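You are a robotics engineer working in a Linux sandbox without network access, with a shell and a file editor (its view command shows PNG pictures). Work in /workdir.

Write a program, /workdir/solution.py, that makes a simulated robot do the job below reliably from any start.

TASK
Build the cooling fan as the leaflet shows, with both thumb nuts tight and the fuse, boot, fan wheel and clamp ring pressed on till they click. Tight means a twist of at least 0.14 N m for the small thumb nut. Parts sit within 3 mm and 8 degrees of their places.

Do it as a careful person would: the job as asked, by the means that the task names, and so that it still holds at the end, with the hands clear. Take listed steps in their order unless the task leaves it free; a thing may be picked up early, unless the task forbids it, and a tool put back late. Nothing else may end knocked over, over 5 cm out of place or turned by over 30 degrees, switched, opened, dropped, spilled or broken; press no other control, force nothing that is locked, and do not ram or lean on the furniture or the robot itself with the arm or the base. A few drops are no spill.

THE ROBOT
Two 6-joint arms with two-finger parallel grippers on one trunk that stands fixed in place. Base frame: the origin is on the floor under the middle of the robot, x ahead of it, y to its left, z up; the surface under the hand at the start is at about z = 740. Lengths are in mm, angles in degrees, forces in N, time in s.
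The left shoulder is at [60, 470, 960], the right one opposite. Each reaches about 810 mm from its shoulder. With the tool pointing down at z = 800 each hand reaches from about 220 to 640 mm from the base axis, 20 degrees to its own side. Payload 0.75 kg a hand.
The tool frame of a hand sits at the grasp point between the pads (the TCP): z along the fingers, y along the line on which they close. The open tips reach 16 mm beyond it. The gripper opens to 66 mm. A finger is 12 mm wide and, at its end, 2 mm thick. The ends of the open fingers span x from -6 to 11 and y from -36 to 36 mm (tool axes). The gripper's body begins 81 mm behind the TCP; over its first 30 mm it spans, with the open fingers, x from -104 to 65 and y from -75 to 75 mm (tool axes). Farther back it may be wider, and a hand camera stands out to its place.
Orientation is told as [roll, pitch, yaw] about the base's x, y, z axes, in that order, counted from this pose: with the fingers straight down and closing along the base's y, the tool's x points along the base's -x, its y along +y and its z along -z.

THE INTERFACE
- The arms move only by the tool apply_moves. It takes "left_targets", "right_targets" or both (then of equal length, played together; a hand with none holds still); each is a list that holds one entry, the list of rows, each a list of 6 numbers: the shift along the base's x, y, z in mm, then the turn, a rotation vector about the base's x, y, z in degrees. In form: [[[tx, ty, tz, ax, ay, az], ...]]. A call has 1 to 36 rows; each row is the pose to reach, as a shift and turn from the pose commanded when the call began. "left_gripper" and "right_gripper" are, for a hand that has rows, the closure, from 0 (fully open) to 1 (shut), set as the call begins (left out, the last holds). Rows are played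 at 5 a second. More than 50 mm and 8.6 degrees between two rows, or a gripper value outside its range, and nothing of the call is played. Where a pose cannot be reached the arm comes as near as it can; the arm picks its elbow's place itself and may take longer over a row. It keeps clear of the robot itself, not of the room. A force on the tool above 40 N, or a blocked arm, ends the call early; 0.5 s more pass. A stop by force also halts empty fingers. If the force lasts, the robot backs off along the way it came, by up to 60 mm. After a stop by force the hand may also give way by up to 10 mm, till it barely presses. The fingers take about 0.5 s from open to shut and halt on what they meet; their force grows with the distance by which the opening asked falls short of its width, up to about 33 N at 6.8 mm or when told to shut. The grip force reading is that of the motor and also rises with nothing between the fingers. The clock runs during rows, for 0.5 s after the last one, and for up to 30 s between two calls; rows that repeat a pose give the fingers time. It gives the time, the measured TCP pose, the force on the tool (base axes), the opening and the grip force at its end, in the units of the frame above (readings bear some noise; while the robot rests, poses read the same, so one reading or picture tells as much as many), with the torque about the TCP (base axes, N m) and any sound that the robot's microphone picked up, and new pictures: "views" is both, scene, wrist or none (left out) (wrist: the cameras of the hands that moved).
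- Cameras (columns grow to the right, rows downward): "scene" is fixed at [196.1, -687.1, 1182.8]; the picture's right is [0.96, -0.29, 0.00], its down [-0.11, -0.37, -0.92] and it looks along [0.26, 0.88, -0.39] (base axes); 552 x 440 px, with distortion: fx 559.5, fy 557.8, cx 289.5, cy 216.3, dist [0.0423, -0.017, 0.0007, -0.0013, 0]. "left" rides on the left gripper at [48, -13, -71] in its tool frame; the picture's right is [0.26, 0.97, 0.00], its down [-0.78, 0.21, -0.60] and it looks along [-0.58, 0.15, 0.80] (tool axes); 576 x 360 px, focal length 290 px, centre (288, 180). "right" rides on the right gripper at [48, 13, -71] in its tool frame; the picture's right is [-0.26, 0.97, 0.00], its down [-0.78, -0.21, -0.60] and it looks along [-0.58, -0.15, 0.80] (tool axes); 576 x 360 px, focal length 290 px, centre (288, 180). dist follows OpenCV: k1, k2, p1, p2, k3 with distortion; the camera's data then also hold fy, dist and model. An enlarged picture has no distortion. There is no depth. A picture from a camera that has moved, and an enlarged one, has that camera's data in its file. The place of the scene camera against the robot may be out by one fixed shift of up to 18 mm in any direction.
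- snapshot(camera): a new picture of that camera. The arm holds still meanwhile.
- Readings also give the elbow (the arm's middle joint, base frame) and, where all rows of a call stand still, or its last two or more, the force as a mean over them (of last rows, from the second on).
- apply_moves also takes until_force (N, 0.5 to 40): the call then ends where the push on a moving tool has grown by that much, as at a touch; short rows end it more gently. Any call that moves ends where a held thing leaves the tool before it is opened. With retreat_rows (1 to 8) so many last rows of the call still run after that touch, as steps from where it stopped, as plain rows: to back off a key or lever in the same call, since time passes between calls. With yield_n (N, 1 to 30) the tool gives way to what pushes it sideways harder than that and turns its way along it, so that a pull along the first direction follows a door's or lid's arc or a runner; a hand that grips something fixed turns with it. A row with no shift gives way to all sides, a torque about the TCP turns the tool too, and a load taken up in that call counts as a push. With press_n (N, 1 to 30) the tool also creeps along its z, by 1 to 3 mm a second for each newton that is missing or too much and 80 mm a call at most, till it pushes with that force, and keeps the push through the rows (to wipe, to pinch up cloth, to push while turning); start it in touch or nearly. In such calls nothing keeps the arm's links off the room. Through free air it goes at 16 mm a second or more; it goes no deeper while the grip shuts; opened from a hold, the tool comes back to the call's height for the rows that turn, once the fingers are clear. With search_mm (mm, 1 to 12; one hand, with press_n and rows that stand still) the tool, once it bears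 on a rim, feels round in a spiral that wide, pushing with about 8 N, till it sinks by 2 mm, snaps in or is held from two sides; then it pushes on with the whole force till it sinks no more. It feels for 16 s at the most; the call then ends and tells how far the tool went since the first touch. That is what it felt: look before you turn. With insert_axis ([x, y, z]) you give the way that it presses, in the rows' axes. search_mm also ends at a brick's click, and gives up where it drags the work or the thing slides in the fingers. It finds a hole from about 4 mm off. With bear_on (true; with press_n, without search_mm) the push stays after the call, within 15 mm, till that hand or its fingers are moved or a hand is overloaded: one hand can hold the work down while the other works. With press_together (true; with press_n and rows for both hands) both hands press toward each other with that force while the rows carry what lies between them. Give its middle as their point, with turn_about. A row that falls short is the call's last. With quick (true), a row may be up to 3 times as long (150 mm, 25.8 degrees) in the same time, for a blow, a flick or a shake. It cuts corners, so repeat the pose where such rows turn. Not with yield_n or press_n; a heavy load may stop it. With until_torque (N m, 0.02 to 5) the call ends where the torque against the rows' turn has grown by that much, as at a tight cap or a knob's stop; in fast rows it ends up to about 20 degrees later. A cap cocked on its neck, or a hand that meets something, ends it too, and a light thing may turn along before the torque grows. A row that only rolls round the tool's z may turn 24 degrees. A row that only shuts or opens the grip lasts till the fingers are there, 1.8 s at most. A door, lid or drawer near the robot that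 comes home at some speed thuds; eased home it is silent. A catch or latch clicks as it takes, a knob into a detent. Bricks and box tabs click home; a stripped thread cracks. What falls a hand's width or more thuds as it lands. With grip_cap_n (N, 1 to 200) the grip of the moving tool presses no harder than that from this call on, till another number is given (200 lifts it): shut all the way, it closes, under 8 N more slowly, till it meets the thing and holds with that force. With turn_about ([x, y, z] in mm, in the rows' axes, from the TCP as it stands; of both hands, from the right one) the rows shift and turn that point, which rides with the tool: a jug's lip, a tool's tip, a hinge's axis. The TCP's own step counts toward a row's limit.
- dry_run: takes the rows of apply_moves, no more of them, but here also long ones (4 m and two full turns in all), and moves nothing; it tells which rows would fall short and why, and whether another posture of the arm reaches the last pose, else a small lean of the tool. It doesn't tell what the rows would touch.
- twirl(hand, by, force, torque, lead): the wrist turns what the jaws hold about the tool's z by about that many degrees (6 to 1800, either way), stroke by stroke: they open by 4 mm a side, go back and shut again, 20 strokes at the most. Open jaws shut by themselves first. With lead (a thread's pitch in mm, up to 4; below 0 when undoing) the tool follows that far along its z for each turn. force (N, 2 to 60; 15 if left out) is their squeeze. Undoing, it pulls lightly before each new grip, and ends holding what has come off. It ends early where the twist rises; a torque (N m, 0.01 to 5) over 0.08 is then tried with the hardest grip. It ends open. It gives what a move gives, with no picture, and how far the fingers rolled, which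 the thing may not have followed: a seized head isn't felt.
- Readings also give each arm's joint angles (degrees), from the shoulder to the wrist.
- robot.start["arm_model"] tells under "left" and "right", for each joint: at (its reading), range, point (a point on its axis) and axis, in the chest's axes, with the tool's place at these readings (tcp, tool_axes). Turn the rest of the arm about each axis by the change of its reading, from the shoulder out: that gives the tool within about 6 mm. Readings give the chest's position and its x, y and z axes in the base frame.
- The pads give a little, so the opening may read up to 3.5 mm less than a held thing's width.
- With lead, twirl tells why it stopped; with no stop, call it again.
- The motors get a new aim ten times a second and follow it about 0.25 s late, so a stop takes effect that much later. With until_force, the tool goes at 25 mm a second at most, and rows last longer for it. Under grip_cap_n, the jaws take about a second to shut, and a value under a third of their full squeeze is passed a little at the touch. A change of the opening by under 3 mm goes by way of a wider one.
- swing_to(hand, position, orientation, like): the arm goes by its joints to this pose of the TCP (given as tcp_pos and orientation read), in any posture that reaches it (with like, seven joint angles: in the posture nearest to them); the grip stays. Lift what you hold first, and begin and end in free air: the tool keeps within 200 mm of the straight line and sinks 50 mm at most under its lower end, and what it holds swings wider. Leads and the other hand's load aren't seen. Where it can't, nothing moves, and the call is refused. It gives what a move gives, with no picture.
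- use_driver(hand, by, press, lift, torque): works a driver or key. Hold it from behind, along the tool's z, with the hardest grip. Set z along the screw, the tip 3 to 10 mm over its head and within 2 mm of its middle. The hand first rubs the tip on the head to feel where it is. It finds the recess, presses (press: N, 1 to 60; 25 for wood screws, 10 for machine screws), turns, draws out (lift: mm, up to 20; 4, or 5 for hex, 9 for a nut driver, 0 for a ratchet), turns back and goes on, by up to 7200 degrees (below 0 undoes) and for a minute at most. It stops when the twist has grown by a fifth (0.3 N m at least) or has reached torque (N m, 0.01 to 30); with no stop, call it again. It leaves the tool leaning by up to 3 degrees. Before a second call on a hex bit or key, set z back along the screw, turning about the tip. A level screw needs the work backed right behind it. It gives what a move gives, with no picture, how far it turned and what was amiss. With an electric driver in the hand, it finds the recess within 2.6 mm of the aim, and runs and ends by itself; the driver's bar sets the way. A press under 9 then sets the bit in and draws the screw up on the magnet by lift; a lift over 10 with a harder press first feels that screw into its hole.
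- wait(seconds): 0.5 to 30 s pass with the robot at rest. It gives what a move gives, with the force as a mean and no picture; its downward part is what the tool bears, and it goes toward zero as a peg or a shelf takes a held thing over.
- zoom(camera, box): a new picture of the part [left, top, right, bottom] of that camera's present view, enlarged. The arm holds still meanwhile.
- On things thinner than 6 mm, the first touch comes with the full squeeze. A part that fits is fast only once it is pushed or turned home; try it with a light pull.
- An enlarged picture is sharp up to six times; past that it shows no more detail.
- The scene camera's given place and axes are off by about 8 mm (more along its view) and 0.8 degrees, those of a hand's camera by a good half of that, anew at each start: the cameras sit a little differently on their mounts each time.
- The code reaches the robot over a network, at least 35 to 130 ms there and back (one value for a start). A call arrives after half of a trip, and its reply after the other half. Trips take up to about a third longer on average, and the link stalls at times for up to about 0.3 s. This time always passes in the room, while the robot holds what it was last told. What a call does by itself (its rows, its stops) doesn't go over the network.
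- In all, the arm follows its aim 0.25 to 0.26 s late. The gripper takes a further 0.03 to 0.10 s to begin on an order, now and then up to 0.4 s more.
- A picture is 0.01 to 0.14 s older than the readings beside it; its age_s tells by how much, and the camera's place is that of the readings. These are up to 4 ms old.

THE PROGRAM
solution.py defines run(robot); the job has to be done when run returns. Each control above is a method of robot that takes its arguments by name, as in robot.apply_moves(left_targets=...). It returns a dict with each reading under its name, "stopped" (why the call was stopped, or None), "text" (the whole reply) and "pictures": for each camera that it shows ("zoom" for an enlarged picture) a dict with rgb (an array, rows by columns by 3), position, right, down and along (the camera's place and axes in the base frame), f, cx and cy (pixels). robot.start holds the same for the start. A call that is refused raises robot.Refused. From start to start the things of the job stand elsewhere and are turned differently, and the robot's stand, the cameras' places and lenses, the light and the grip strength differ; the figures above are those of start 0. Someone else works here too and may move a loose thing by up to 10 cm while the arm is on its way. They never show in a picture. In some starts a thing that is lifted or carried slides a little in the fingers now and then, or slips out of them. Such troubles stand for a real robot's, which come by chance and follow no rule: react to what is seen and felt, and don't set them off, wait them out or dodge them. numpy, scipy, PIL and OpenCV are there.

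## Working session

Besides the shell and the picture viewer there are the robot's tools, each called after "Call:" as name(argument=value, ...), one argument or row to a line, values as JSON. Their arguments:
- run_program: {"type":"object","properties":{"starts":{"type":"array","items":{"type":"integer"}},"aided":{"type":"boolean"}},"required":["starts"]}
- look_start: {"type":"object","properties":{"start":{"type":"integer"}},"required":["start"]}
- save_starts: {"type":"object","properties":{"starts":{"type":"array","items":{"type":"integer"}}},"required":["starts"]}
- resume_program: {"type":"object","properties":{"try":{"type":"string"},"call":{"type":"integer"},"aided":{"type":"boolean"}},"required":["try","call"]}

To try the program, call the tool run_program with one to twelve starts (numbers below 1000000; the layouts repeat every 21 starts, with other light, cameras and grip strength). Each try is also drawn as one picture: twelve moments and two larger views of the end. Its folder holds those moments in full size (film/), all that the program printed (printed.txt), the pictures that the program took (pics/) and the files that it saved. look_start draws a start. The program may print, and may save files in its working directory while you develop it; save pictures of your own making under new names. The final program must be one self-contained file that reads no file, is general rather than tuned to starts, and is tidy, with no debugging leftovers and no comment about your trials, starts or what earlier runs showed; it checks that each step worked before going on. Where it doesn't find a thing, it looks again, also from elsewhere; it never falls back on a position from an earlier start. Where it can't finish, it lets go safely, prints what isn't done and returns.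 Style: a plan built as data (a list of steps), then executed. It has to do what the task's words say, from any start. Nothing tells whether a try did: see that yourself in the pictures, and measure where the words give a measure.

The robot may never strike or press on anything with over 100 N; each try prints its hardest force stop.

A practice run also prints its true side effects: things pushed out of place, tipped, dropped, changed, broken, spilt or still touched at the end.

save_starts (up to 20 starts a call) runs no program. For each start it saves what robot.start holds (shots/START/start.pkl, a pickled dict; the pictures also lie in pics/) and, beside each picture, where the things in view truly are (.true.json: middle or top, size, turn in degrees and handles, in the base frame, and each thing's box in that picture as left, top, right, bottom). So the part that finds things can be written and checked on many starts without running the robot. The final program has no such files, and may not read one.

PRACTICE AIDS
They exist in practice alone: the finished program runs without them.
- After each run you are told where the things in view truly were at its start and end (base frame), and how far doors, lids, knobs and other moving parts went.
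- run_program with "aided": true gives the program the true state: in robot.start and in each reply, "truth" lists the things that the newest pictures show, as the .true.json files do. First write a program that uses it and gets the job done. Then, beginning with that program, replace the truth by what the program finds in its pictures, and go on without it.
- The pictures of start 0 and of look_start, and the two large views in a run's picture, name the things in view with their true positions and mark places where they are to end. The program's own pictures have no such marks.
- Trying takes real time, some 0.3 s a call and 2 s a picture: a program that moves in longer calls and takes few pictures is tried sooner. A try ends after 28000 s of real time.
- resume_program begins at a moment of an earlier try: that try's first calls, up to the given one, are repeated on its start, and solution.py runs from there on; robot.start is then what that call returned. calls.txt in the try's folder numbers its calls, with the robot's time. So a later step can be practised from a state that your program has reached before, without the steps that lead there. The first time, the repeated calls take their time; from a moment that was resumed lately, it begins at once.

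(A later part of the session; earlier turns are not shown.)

```bash
cd /workdir; cat src/80_skills.py
```

```text
# ---------------------------------------------------------------------------
# Setting a part on its seat, watched from the side by the other hand
# ---------------------------------------------------------------------------

TOE = shift(8.5, 0.0, FINGERTIP[2])
ASTRAY = 4.5
MOST_TAMPS = 4


def post_watcher(world, arm, tools, points):
    """Put the other hand where it sees some points from the side while this one works through the tool poses."""
    watcher, focus = arm.other, points.mean(0)
    busy = np.vstack([arm.balls(joints) for joints in arm.joints_for(tools)])
    screens = [(arm.shape(), tools[0]), (BASE, world.base), *[(part.shape, part.pose) for part in world.parts if part.fitted]]
    own_view = heading(focus - (tools[0] @ arm.mount)[:3, 3])

    def cost(tool):
        view, awkward = watcher.view_from(tool, FULL_WIDTH), posture_cost(watcher, tool)
        if np.isinf(awkward) or ball_gap(watcher.balls(watcher.joints_for(tool)), busy) < 45 or tool[2, 3] < 110:
            return np.inf
        in_line = np.cos(np.radians(heading(focus - view.eye) - own_view))
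        return awkward / 3 + 8 * in_line ** 2 + norm(focus - view.eye) / 60 + 8 * (1 - view.shows(points, screens).mean())

    posts = [facing(watcher, focus, swerve, slope, distance) for swerve in range(-75, 76, 15)
             for slope in (18, 28) for distance in (230, 280, 340, 400)]
    costs, present = [cost(post) for post in posts], cost(watcher.pose)
    for index in np.argsort(costs)[:4]:
        if costs[index] + 1.2 >= present or travel(world, watcher, watcher.joints_for(posts[index]), FULL_WIDTH, insist=False):
            break


class Seating:
    """A held part on its way down to its seat."""

    def __init__(self, world, step, move):
        self.world, self.step, self.move, self.arm, self.part = world, step, move, move.arm, move.arm.part

    def above(self, height):
        return shift(0, 0, height) @ self.part.kind.twin(self.world.base @ self.step.seat, self.arm.pose @ self.arm.held)

    @property
    def miss(self):
        return difference(self.arm.pose @ self.arm.held, self.above(0))

    def measure(self):
        """Look at the part from both sides. Gives whether it still sits in the hand as the move was planned for."""
        arm, planned = self.arm, inv(self.move.hold.pose)
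        self.part.needs_new_hold = not measure_load(self.world, arm, [arm, arm.other])
        change = difference(self.part.kind.twin(arm.held, planned), planned)
        return not self.part.needs_new_hold and norm(change * (1, 1, 1, 0.6, 0.6, 0.6)) < 7

    def make_sure(self):
        if not self.measure():
            raise Trouble(f"the {self.part.kind.name} has slid in the fingers", 0.5)

    def arrive(self):
        world, arm, rise = self.world, self.arm, self.step.gates[0]
        tools = [shift(0, 0, height) @ self.move.end @ inv(arm.held) for height in (rise + 5, rise + 24, 0)]
        approach(world, arm, tools[1:])
        post_watcher(world, arm, tools, apply(tools[0] @ arm.held, self.part.shape.cloud[::8]))
        self.make_sure()
        lower(arm, self.above(rise + 8), 8, 2)

    def line_up(self, gate, threaded):
        lower(self.arm, self.above(gate + 5), 9, self.step.force, threaded, ASTRAY)
        lower(self.arm, self.above(gate + 2.5), 2.5, 2, threaded, ASTRAY)
        for _ in range(4):
            if norm(self.miss * SIDEWAYS * (1, 1, 0, 1, 1, 1)) < 0.7 or self.miss[2] < gate - 1:
                break
            self.arm.edge_toward(self.above(self.miss[2] - 0.5), self.arm.held, SIDEWAYS, threaded)

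    def is_on(self):
        return self.miss[2] < self.step.gates[0] - 3 and norm(self.miss[:2]) < 3.3 and norm(self.miss[3:]) < 12

    def feel_round(self, height):
        """Rub the part in a circle on the tip of a loose shaft, which leans, so that it sinks to a height."""
        middle = self.above(height) @ inv(self.arm.held)
        circle = [shift(apply(turn(0, 0, angle), (self.step.play * min(angle / 90, 1), 0, 0))) @ middle
                  for angle in range(0, 540, 24)]
        self.arm.follow(self.arm.joints_for([*circle, middle]), touching=True)

    def start_on(self):
        """Ease the part onto the tip of its studs, shaft or tab. Gives whether it went."""
        gate, force = self.step.gates[0], self.step.force
        self.line_up(gate, False)
        lower(self.arm, self.above(gate - 4), 2.5, 1 if self.step.play else min(force, 10), False, 1.2)
        if self.step.play and self.miss[2] >= gate - 2.5:
            self.feel_round(gate - 3.5)
        if self.miss[2] < gate - 2.5:
            lower(self.arm, self.above(max(gate - 7, 0)), 2.5, force, True, ASTRAY)
            self.measure()
        return self.is_on()

    def slide_down(self):
        """Lower the part past the heights at which it may catch. Gives whether it is still on."""
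        arm, force, end = self.arm, self.step.force, -0.5 if self.step.clicks else self.move.let_go + 1
        for gate in self.step.gates[1:]:
            for attempt in range(3):
                if self.miss[2] < gate - 2.5:
                    break
                if attempt:
                    arm.glide(self.above(gate + 5) @ inv(arm.held), 4, touching=True)
                    self.measure()
                if not self.is_on():
                    return False
                self.line_up(gate, True)
                lower(arm, self.above(gate - 4), 2.5, force, True, ASTRAY)
        if lower(arm, self.above(end), 9.0, force, True, ASTRAY) > 3:
            self.measure()
        elif self.step.clicks and not arm.clicked:
            lower(arm, self.above(end - 2.5), 2.5, force, True, ASTRAY)
        return self.is_on()

    def descend(self):
        arm = self.arm
        for _ in range(4):
            if not self.is_on():
                self.make_sure()
            if (self.is_on() or self.start_on()) and self.slide_down():
                release(self.world, arm)
                return
            arm.glide(shift(0, 0, self.step.gates[0] + 9 - self.miss[2]) @ arm.pose, 5)
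            for each in self.world.arms:
                each.forget(100)
        self.part.needs_new_hold, self.part.slot_seen = True, False
        raise Trouble(f"the {self.part.kind.name} doesn't go on", 2)


def plan_tamp(world, part, drop):
    """The arm and the tool pose with which the fingertips can press a part down by some way."""
    height, opening = part.kind.crown
    cloud, crown = world.obstacles(part), shift(apply(part.pose, height * UP))
    tools = np.array([crown @ leaning(azimuth, lean) @ inv(TOE) for azimuth in range(-120, 121, 10) for lean in range(0, 66, 5)])
    options = sorted(((cost, arm, tool) for arm in world.arms for cost, tool in zip(posture_cost(arm, tools), tools)),
                     key=lambda option: option[0])
    for cost, arm, tool in options:
        if np.isfinite(cost + posture_cost(arm, backed(tool, HOVER))):
            ways = [backed(tool, HOVER), backed(tool, 15), shift(0, 0, 1) @ tool, shift(0, 0, 1 - drop) @ tool]
            if min(*hand_gaps(arm, opening, ways, cloud), gap(arm.shape(opening), shift(0, 0, 3) @ tool, part.cloud)[1]) > 0.5:
                return arm, tool
    part.tamps = MOST_TAMPS
    raise Trouble(f"the fingertips don't reach the {part.kind.name}", 2)


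def seat_miss(world, part, step):
    return difference(part.pose, part.kind.twin(world.base @ step.seat, part.pose))


def check_seat(world, part, step):
    """See where a part that is on its studs or shaft has come to rest. Gives how far it stands proud."""
    seat = part.kind.twin(world.base @ step.seat, part.pose)
    height = max(part.pose[2, 3] - seat[2, 3], 0) + 4
    for height in (height, step.gates[0]):
        part.pose = seat
        pictures = world.look(*[(arm, np.vstack([part.cloud, part.cloud + height * UP]), 8) for arm in world.arms])
        fit = fit_over(world, part, pictures, seat, height)
        if fit.score > SEEN:
            part.pose = part.kind.twin(fit.pose, seat)
            return (part.cloud - apply(seat, part.shape.cloud))[:, 2].max()
    world.lose(part)
    raise Trouble(f"the {part.kind.name} isn't on its seat")


def bed_down(world, part, step):
    """Check a part that has been let go over its seat, and press it down if it needs that. Gives whether it is home.

    A part whose ends look alike and which doesn't click when it is pressed home is the wrong way up.
    """
    def is_home():
        is_down = check_seat(world, part, step) < 2 + 0.3 * min(part.tamps, 3)
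        is_mute = step.clicks and not world.arms[0].clicked
        if is_down and is_mute and part.tamps and part.kind.reversible:
            part.pose, part.has_a_top, part.tamps = part.kind.twin(part.pose, TOOL_DOWN), True, 0
            raise Trouble(f"the {part.kind.name} doesn't click", 2)
        if part.kind.slotted and abs(seat_miss(world, part, step)[5]) > part.skew_allowed:
            part.tamps, part.skew_allowed = MOST_TAMPS, part.skew_allowed + 0.7
            raise Trouble(f"the {part.kind.name} sits askew")
        return is_down and (not is_mute or part.tamps > 1)

    if min(norm(arm.pose[:3, 3] - part.middle) for arm in world.arms) < 120 and is_home():
        return True
    drop = max(part.pose[2, 3] - step.seat[2, 3], 0)
    arm, tool = plan_tamp(world, part, min(drop, 10))
    approach(world, arm, [backed(tool, HOVER), tool], part.kind.crown[1] + 20)
    post_watcher(world, arm, [backed(tool, HOVER), tool], part.cloud[::8])
    crown = apply(part.pose, part.kind.crown[0] * UP)
    if is_home():
        return True
    tool, arm.held = shift(apply(part.pose, part.kind.crown[0] * UP) - crown) @ tool, TOE
    part.tamps += 1
    arm.glide(backed(tool, 6), 6)
    arm.settle(shift(0, 0, 3.5) @ tool @ TOE, TOE, 0.8)
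    arm.grip(part.kind.crown[1], grip_cap_n=6)
    depth = min(drop, 10) + (4.5 if step.clicks else 1.5)
    lower(arm, shift(0, 0, -depth) @ tool @ TOE, 2.5, min(step.force + 2 * part.tamps, 16))
    arm.glide(backed(arm.pose, 4), 4)
    arm.glide(backed(arm.pose, HOVER), 12, part.kind.crown[1] + 8)
    arm.grip(part.kind.crown[1] + 20, grip_cap_n=200)
    return False


def is_threaded(world, part, step):
    miss = seat_miss(world, part, step)
    if world.holder(part) or part.has_a_top and tilt_of(part.pose) > 90:
        return False
    return norm(miss[:2]) < 4.5 and -4 < miss[2] < step.gates[0] - 1 and norm(miss[3:] * (1, 1, 0.6)) < 20


def fit_part(world, step):
    """Do the next thing that brings the part of a step onto its seat. Gives whether it is there."""
    parts = [part for part in world.parts if part.kind is step.kind and not part.fitted]
    empty_hands(world, parts)
    if not parts:
        search(world, step)
        return False
    place = step.seat[:3, 3]
    part = min(parts, key=lambda part: (not world.holder(part), len(part.failed_grips) // 2, norm(part.middle - place)))
    threaded, holder = is_threaded(world, part, step), world.holder(part)
    if threaded and part.tamps < MOST_TAMPS:
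        if bed_down(world, part, step):
            world.build_in(part, step.seat)
        return part.fitted
    move = plan_move(world, part, step)
    if not move:
        if holder:
            put_away(world, holder)
        else:
            make_room(world, part)
    elif threaded and move.is_last:
        part.tamps = 0
        grasp(world, part, move)
        Seating(world, step, move).descend()
    elif not holder:
        pick(world, part, move)
        if part.kind.slotted and not part.slot_seen:
            show_foot(world, move.arm)
    elif move.is_last:
        seating = Seating(world, step, move)
        seating.arrive()
        seating.descend()
    else:
        put_down(world, holder, move.end)
    return False
```

```bash
cd /workdir; cat src/70_find.py
```

```text
# ---------------------------------------------------------------------------
# Finding the kit, and learning from it how the arms' readings err
# ---------------------------------------------------------------------------

def aimed(arm, focus, azimuth, slope, distance):
    """The tool pose from which the camera looks at a point."""
    along = apply(turn(0, 0, azimuth) @ turn(0, slope, 0), (1, 0, 0))
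    tool = leaning(azimuth, 54 - slope)
    tool = swing((tool @ arm.mount)[:3, 2], along) @ tool
    return placed(tool @ arm.mount, focus - distance * along) @ inv(arm.mount)


def facing(arm, focus, swerve, slope, distance):
    """The same, with the azimuth counted from the line between the shoulder and the point."""
    return aimed(arm, np.array(focus, float), heading(focus - arm.shoulder[:3, 3]) + swerve, slope, distance)


def stand_back(world, arm, swerve, slope, distance):
    """Bring a hand to where it looks at the fan: from farther off, and then more straight on, where its reach calls for that."""
    posts = arm.joints_for([facing(arm, (0, 0, 80), share * swerve * arm.side, 32 + share * (slope - 32), distance + more)
                            for share in (1, 0.7, 0.4, 0) for more in range(0, 300, 30)])
    travel(world, arm, posts[np.argmax(np.minimum(joint_margin(posts), 15))], FULL_WIDTH)


def scene_picture(world, raw):
    camera = shift(raw["position"])
    camera[:3, :3] = Rotation.from_matrix(np.transpose([raw["right"], raw["down"], raw["along"]])).as_matrix()
    return Picture(raw, world.robot_base @ camera)


def spot_kit(world, picture):
    guesses = [shift(x, y, 0) @ turn(0, 0, yaw) for x in range(-120, 121, 60) for y in range(-280, 281, 70)
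               for yaw in range(-8, 9, 4)]
    starts = [placed(pose, picture.on_level(picture.project(pose[:3, 3]), 0))
              for _, pose in slide(world.bench, guesses, picture, 45, 4, stride=2)[:8]]
    return best_fit(refine(world.bench, pose, [picture], sureness((30, 30, 8), (1.5, 1.5, 4)), 8) for pose in starts)


def find_kit(world):
    def pictures():
        height, width = world.robot.start["pictures"]["scene"]["rgb"].shape[:2]
        yield scene_picture(world, world.robot.zoom(camera="scene", box=[0, 0, width, height])["pictures"]["zoom"])
        for arm in world.arms:
            travel(world, arm, arm.joints_for(facing(arm, (0, 0, 0), 0, 50, 420)))
            world.pause()
            yield arm.snapshot()

    for picture in pictures():
        fit = spot_kit(world, picture)
        if fit.score > 0.42:
            world.place_kit(inv(world.robot_base) @ upright(fit.pose, 0))
            return
    raise Trouble("the fan's base is nowhere to be seen")


def calibrate(world, arm):
    """Learn how the camera sits on the hand and where the hand truly is, beginning with the clearest picture."""
    stations, scores = [], []
    for swerve, slope, distance in ((-15, 44, 370), (20, 38, 330), (0, 30, 280)):
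        stand_back(world, arm, swerve, slope, distance)
        world.pause()
        stations.append((arm.joints, world.robot.snapshot(camera=arm.name)["pictures"][arm.name]))
    arm.find_mount([world.robot.start["pictures"][arm.name], *[raw for _, raw in stations]])
    for arm.joints, raw in stations:
        fit = world.sight(world.landmarks, [arm.picture(raw)], np.eye(4), arm.scene_doubt())
        scores.append(fit.score if fit else 0)
    is_seen = max(scores) > 0.47
    for index in np.argsort(scores)[::-1] if is_seen else ():
        arm.joints, raw = stations[index]
        arm.forget(150)
        world.take_bearings(arm, [arm.picture(raw)])
    world.pause()
    travel(world, arm, home(arm))
    if not is_seen:
        arm.doubt *= 1.4
        raise Trouble(f"the {arm.name} hand doesn't see the fan's base", 2)


# ---------------------------------------------------------------------------
# Finding the loose parts
# ---------------------------------------------------------------------------

# Shares of a part's edges that have to be found.
SEEN, CLEARLY_SEEN = 0.42, 0.6


def get_ready(world, _):
    for arm in world.arms:
        arm.swing_to(home(arm))
    find_kit(world)
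    for arm in world.arms:
        calibrate(world, arm)
    return True


def bench_cells(world, step, height=7.0):
    """Points over the ground, all over the stretch of bench where parts may lie, and which are in the open."""
    x, y = np.meshgrid(np.arange(-370, 160, step), np.arange(-470, 471, step), indexing="ij")
    cells = np.dstack([x, y, x * 0.0])
    cells[..., 2] = world.floor(cells.reshape(-1, 3)).reshape(x.shape) + height
    return cells, (apply(inv(world.robot_base), cells)[..., 0] > 215) & (LEAFLET.distance(cells) > 6)


def outlooks(world, wanted, count, distance):
    """Arms and tool poses from which some points are seen best, each from as many sides as can be."""
    spacing, cloud = max(np.ptp(wanted, axis=0)) / 9 + 20, world.obstacles()[::10]
    foci = np.unique((wanted / spacing).round() * spacing * (1, 1, 0), axis=0)
    posts = [(arm, facing(arm, focus, swerve, slope, distance)) for arm in world.arms for focus in foci
             for swerve, slope in ((0, 72), (0, 56), (0, 40), (-40, 50), (40, 50))]
    posts = [(arm, tool) for arm, tool in posts if joint_margin(joints := arm.joints_for(tool)) > 10
             and trunk_gap(arm, joints) > 30 and room_at(arm, joints, FULL_WIDTH, cloud) > 19]
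    if not posts:
        return outlooks(world, wanted, count, distance + 40) if distance < 500 else []
    views = [arm.view_from(tool, FULL_WIDTH) for arm, tool in posts]
    sharpness = np.array([view.shows(wanted, [(world.fan, np.eye(4))]) * view.holds(view.project(wanted), 12)
                          * np.minimum(1.1 * distance / np.linalg.norm(wanted - view.eye, axis=1), 1) ** 2 for view in views])
    need, chosen = np.ones(len(wanted)), []
    for _ in range(count):
        chosen.append(int(np.argmax(sharpness @ need)))
        need *= 1 - 0.7 * sharpness[chosen[-1]]
        sharpness *= [[0.6 if norm(view.eye - views[chosen[-1]].eye) < 90 else 1] for view in views]
    return sorted((posts[index] for index in chosen), key=lambda post: (post[0].side, post[0].side * post[1][1, 3]))


def overlook(world, wanted, count, distance):
    pictures = []
    for arm, tool in outlooks(world, wanted, count, distance):
        travel(world, arm, arm.joints_for(tool), FULL_WIDTH)
        world.pause()
        pictures.append(arm.mosaic(world.look((arm, None, 0))[0]))
    return pictures


def clutter_at(picture, points):
    """How much the edges around some points run in all directions, as they do on a part and not along the board."""
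    shrink = 2 ** round(np.log2(picture.focal / 400))
    ways = picture.edge_field(shrink)[..., :2] * QUANTUM
    strength = np.linalg.norm(ways, axis=2, keepdims=True)
    around = cv2.GaussianBlur(np.dstack([ways, strength]) * strength, (0, 0), 5)
    around = cv2.remap(around, (picture.project(points) / shrink).astype(np.float32), None, cv2.INTER_LINEAR)
    return around[..., 2] - np.hypot(around[..., 0], around[..., 1])


def tints_at(picture, points, around):
    """The brightness, redness and blueness at some points, set against the table as the ground around them tells it."""
    tints, grounds = (np.log(picture.colours(each) + 8) @ [[0, 1, 0], [1, -1, -1], [0, 0, 1]] for each in (points, around))
    return tints - np.median(grounds - np.outer(ground(around) == 0, TINTS["green"][:3]), 0)


def likeness(tints, colour, on_top=True):
    """How well tints suit a colour. Faces to the side are darker and mirror the ground."""
    *usual, spread = TINTS[colour]
    shade, spreads = ((0, 0, 0), (spread, 0.15, 0.14)) if on_top else ((-0.65, -0.1, -0.02), (0.6, 0.36, 0.2))
    return np.exp(-0.5 * np.linalg.norm((tints - usual - shade) / (spreads + np.abs(usual) * (0, 0.35, 0.3)), axis=-1) ** 4)


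def likely_spots(world, shape, pictures):
    """Places on the bench where the pictures show something unknown in the colours of a part, the likeliest first."""
    height = min(np.ptp(shape.cloud[:, 2]) / 2 + 3, 20)
    cells, in_open = bench_cells(world, 4, height)
    colours, amounts = np.unique(shape.colours, return_counts=True)
    points, known = cells.reshape(-1, 3), [(BASE, world.base), (LEAFLET, np.eye(4)), *world.solids()]
    sums, count = 0, 1e-6
    for picture in pictures:
        seen = picture.shows(points, known)
        if seen.any():
            tints = tints_at(picture, points, points[seen]).reshape(cells.shape)
            layers = [np.log(clutter_at(picture, cells) + 0.002), *[likeness(tints, colour) for colour in colours]]
            sums, count = sums + np.dstack(layers) * seen.reshape(*in_open.shape, 1), count + seen.reshape(*in_open.shape, 1)
    taken = np.vstack([LEAFLET.cloud, *[part.cloud for part in world.parts if not part.fitted]])
    in_open &= (count[..., 0] >= 1) & (cKDTree(taken[:, :2]).query(cells[..., :2], distance_upper_bound=9)[0] > 5)
    means = sums / count
    clutter = np.clip(np.exp(means[..., :1]) - 0.04, 0, 0.15) * in_open[..., None]
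    odds = np.atleast_3d(cv2.GaussianBlur(clutter * (means[..., 1:] + 0.02), (0, 0), 0.4 + shape.radius / 12))
    odds = (odds ** (amounts ** 0.5 / np.sum(amounts ** 0.5))).prod(2) * in_open
    while odds.max() > 0:
        spot = points[odds.argmax()]
        odds[np.linalg.norm((cells - spot)[..., :2], axis=2) < 10 + shape.radius / 3] = 0
        yield spot - height * UP


def colour_match(shape, pose, picture, screens):
    """How well the colours where a part would be suit the part. They count for less on a large part, which its edges tell."""
    around = apply(pose, shape.middle) + np.vstack([spokes(9, 2) * (shape.radius + more) for more in (6, 14, 25, 40, 90)])
    around[:, 2] = ground(around) + 0.5
    around = around[picture.shows(around, screens) & (around[:, 0] < BOARD_X[1])]
    points, normals = apply(pose, shape.skin[:, :3]), shape.skin[:, 3:] @ pose[:3, :3].T
    shows = (unit(picture.eye - points) * normals).sum(1) > 0.3
    shows[shows] = picture.shows((points + normals)[shows], [*screens, (shape, pose)])
    if len(around) < 5 or shows.sum() < 5:
        return 0.3
    tints, colours, tops = tints_at(picture, points[shows], around), shape.colours[shows], normals[shows, 2] > 0.5
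    matches, weights = [], []
    for colour, top in set(zip(colours, tops)):
        group = likeness(tints[(colours == colour) & (tops == top)], colour, top)
        glints = top and colour in ("brass", "gold")
        matches.append(np.log(0.04 + np.percentile(group, 88 if glints else 65)))
        weights.append(len(group) ** 0.5)
    return min(1.0, 1.25 * np.exp(np.average(matches, weights=weights))) ** (0.4 if shape.radius > 50 else 1)


def views_of(point, radius, pictures, screens):
    """The pictures that show the space around a point, the best first."""
    around = point + np.vstack([spokes(1, 1) * radius * 0.7 + 3 * UP, UP])
    worth = np.array([picture.shows(around, screens).mean() ** 3 * picture.scale(point) for picture in pictures])
    return [pictures[index] for index in np.argsort(-worth) if worth[index] > 0.25 * worth.max()]


def verified(shape, pose, floor, first, pictures, screens):
    """Find from further pictures how far off a part seen in a first one is, and how well it fits there."""
    middle = apply(pose, shape.middle)
    pixel, height = first.project(middle), floor + middle[2] - apply(pose, shape.cloud)[:, 2].min()
    poses = [shift(first.on_level(pixel, height + z) - middle) @ pose for z in (-12, -6, 0, 6, 12)]
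    others = views_of(apply(poses[2], shape.middle), shape.radius, [each for each in pictures if each is not first], screens)[:3]
    views, starts = [first, *others], poses[2:3]
    if others:
        across = max(others, key=lambda view: angle_between(view.eye - middle, first.eye - middle))
        starts = [start for _, start in slide(shape, poses, across, 1, 1.2, screens)[:2]]
    fit = best_fit(refine(shape, start, views, sureness(4, 10), 2.5, screens) for start in starts)
    singles = [refine(shape, fit.pose, [view], sureness(1, 0.5), 1, screens) for view in views]
    scores = np.array([single.score * colour_match(shape, single.pose, view, screens) for single, view in zip(singles, views)])
    weights = np.array([(single.share * view.scale(middle)) ** 2 + 1e-6 for single, view in zip(singles, views)])
    weights[scores.argmin()] *= 0.3 if len(views) > 2 else 1
    coverage = min(1, 0.5 + 0.35 * sum(single.share ** 2 for single in singles))
    sunk = np.clip(TABLE - apply(fit.pose, shape.cloud)[:, 2].min(), 0, 6)
    return replace(fit, pose=shift(0, 0, sunk) @ fit.pose, score=coverage * np.average(scores, weights=weights))


def rocked(shape, pose, picture, screens):
    """Fit a roughly placed part to one picture, tipping it this way and that while that helps."""
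    prior = sureness((5, 5, 0.5), 12, picture.camera)
    fit = refine(shape, pose, [picture], prior, 3, screens, stride=2)
    while 0.3 < fit.score < 0.66:
        middle = shift(apply(fit.pose, shape.middle))
        tipped = best_fit(refine(shape, middle @ turn(x, y, 0) @ inv(middle) @ fit.pose, [picture], prior, 3, screens, stride=2)
                          for x, y in ((15, 0), (-15, 0), (0, 15), (0, -15)))
        if tipped.score < fit.score + 0.02:
            break
        fit = tipped
    return fit


def can_lie(world, part, but):
    """Whether a part would rest on something, without being inside anything."""
    distances = [shape.distance(apply(inv(pose), part.cloud)) for shape, pose in world.screens(but)]
    gaps = np.min([part.cloud[:, 2] - TABLE, *distances], 0)
    others = [(LEAFLET, shift(-4, 0, 0)), *world.solids(but)]
    inside = np.mean([shape.distance(apply(inv(pose), part.cloud)) < 2 for shape, pose in others], 1)
    return bool(-6 < gaps.min() < 8 and np.mean(gaps < -0.5) < 0.4 and inside.max() < 0.45)


def fit_near(world, kind, spot, pictures, but=None):
    """The best fit of a kind of part that lies in any way around a spot."""
    shape, screens, fits = kind.shape, [(LEAFLET, np.eye(4)), *world.screens(but)], []
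    is_small = shape.radius < 30
    for picture in views_of(spot, shape.radius, pictures, screens)[:2]:
        rough = []
        for tilt in (*kind.tilts, *kind.leans):
            yaws = np.arange(0, 360 if tilt % 180 else 360 / kind.spins, np.clip(300 / shape.radius, 6, 22.5))
            slid = slide(shape, [kind.lying(spot, yaw, tilt) for yaw in yaws], picture, 0.5 * shape.radius + 6,
                         np.clip(shape.radius / 24, 0.9, 2), stride=2, screened=False, peaks=1 + is_small)
            slid = [(match * colour_match(shape, pose, picture, screens), pose) for match, pose in slid[:4 + 4 * is_small]]
            slid.sort(key=lambda entry: -entry[0])
            others = [entry for entry in slid[1:] if not is_small or norm(apply(entry[1] - slid[0][1], shape.middle)) > 3]
            rough += slid[:1] + others[:1]
        for match, pose in rough:
            if match > max(0.25, 0.65 * max(entry[0] for entry in rough)):
                fit = rocked(shape, pose, picture, screens)
                if fit.score * colour_match(shape, fit.pose, picture, screens) > 0.35:
                    fit = verified(shape, fit.pose, spot[2], picture, pictures, screens)
                    fits += [fit] * can_lie(world, Part(kind, fit.pose), but)
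        if best_fit(fits).score > CLEARLY_SEEN:
            break
    return best_fit(fits)


def identify(world, kinds, spot, pictures):
    """The best fit of any of some kinds of part around a spot, and that kind."""
    return max(((fit_near(world, kind, spot, pictures), kind) for kind in kinds), key=lambda entry: entry[0].score)


def spot_of(world, part):
    return np.r_[part.middle[:2], np.median(world.floor(part.cloud))]


def missing(world):
    return [kind for kind, count in KIT.items() for _ in range(count - sum(part.kind is kind for part in world.parts))]


def confirm(world, part, alike):
    """Look from nearby and from two sides at what may be a part of one of some kinds, and note it if it is."""
    pictures = []
    for arm, tool in outlooks(world, part.cloud[::len(part.cloud) // 30], 2, 220 + part.shape.radius):
        travel(world, arm, arm.joints_for(tool), FULL_WIDTH)
        pictures += world.look((arm, part.cloud, 32))
    fit, kind = identify(world, alike, spot_of(world, part), pictures)
    if fit.score > SEEN + 0.04 and kind in missing(world):
        world.parts.append(Part(kind, fit.pose))


def find_parts(world, pictures, wanted):
    """Look for the missing parts in some pictures, the striking ones first and the wanted kind with more persistence."""
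    for alike in ((WHEEL,), (STATOR,), (GOLD,), (NUT,), (FUSE,), (BOOT,), (GROMMET, RING), (SILVER,), (ROTOR,), (COLLAR,)):
        suspects, spots = [], likely_spots(world, alike[0].shape, pictures)
        for rank in range(60):
            is_urgent = wanted in alike and all(part.fitted for part in world.parts if part.kind is wanted)
            if set(alike).isdisjoint(missing(world)) or rank > 20 and not is_urgent or (spot := next(spots, None)) is None:
                break
            fit, kind = identify(world, alike, spot, pictures)
            on_fan = int(spot[2] > 10)
            score = fit.score - 0.06 * on_fan - rank / 1000
            mistrust = 0.2 * (on_fan + sum(part.kind is kind and norm((part.middle - spot)[:2]) < 25 for part in world.elusive))
            if score - mistrust > CLEARLY_SEEN + 0.04 and kind in missing(world):
                world.parts.append(Part(kind, fit.pose))
            elif score > SEEN - 0.06:
                suspects.append((score - mistrust, Part(kind, fit.pose)))
        for _ in range(6):
            if suspects and set(alike) & set(missing(world)):
                _, likeliest = max(suspects, key=lambda entry: entry[0])
                suspects = [entry for entry in suspects if norm(entry[1].middle - likeliest.middle) > 8]
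                if can_lie(world, likeliest, None):
                    confirm(world, likeliest, alike)


def refit(world, part, pictures, reach, prior):
    """Fit a part to pictures, starting from what is known of it; the first two pictures are searched that far."""
    screens = world.screens(part)

    def fitted(pose, slop):
        fit = refine(part.shape, pose, pictures, prior.information, slop, screens, prior.pose, size_doubt=0.015)
        return replace(fit, score=fit.score * min(0.3 + 2 * fit.share, 1))

    slid = [pose for picture in pictures[:2] for _, pose in slide(part.shape, [prior.pose], picture, reach, 0.7, screens)]
    return best_fit([fitted(prior.pose, 1.0), *[fitted(pose, slop) for pose in slid for slop in (1.0, 2.5)]])


def is_doubtful(fit):
    return fit.score < CLEARLY_SEEN or abs(fit.grown) > 0.035


def fit_over(world, part, pictures, seat, height):
    """Fit a part that is on its seat or hangs up to some height over it."""
    return best_fit(refit(world, part, pictures, 3, Fit(shift(0, 0, z) @ seat, information=sureness((0.8, 0.8, 4), 2.5)))
                    for z in np.arange(0, height + 4, 4))


def forget_moved(world, pictures):
    """Drop the loose parts that some pictures show not to be where they were."""
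    for part in [part for part in world.resting() if not part.fitted]:
        views = views_of(part.middle, part.shape.radius, pictures, world.screens(part))[:3]
        fits = [refit(world, part, [view], 5, Fit(part.pose, information=sureness(3, 3)))
                for view in views if view.scale(part.middle) > 1.7]
        if any(fit.share > 0.8 for fit in fits) and best_fit(fits).score < SEEN:
            world.lose(part)


def search(world, step):
    """Look for the part of a step: around where it was last seen, then all over the bench and from nearer by."""
    kind, seat = step.kind, world.base @ step.seat
    cells, in_open = bench_cells(world, 30)
    cells, wanting = cells[in_open], missing(world).count(kind)
    rounds = [(cells[(abs(cells[:, 1]) < 390) & (cells[:, 0] > -300)], 8, 360), (cells, 12, 280)]
    if kind in world.last_seen:
        rounds.insert(0, (cells[np.argsort(np.linalg.norm((cells - world.last_seen[kind])[:, :2], axis=1))[:50]], 3, 290))
    for wanted, count, distance in rounds:
        pictures = overlook(world, wanted, count, distance)
        forget_moved(world, pictures)
        views = views_of(apply(seat, kind.shape.middle), kind.shape.radius, pictures, world.screens())[:3]
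        if kind in world.last_seen and norm((world.last_seen[kind] - seat[:3, 3])[:2]) < 25 and views:
            fit = fit_over(world, Part(kind, seat), views, seat, step.gates[0])
            if fit.score > SEEN + 0.08:
                world.parts.append(Part(kind, fit.pose))
        find_parts(world, pictures, kind)
        if missing(world).count(kind) < wanting:
            return
    raise Trouble(f"the {kind.name} is nowhere to be seen", 4)
```

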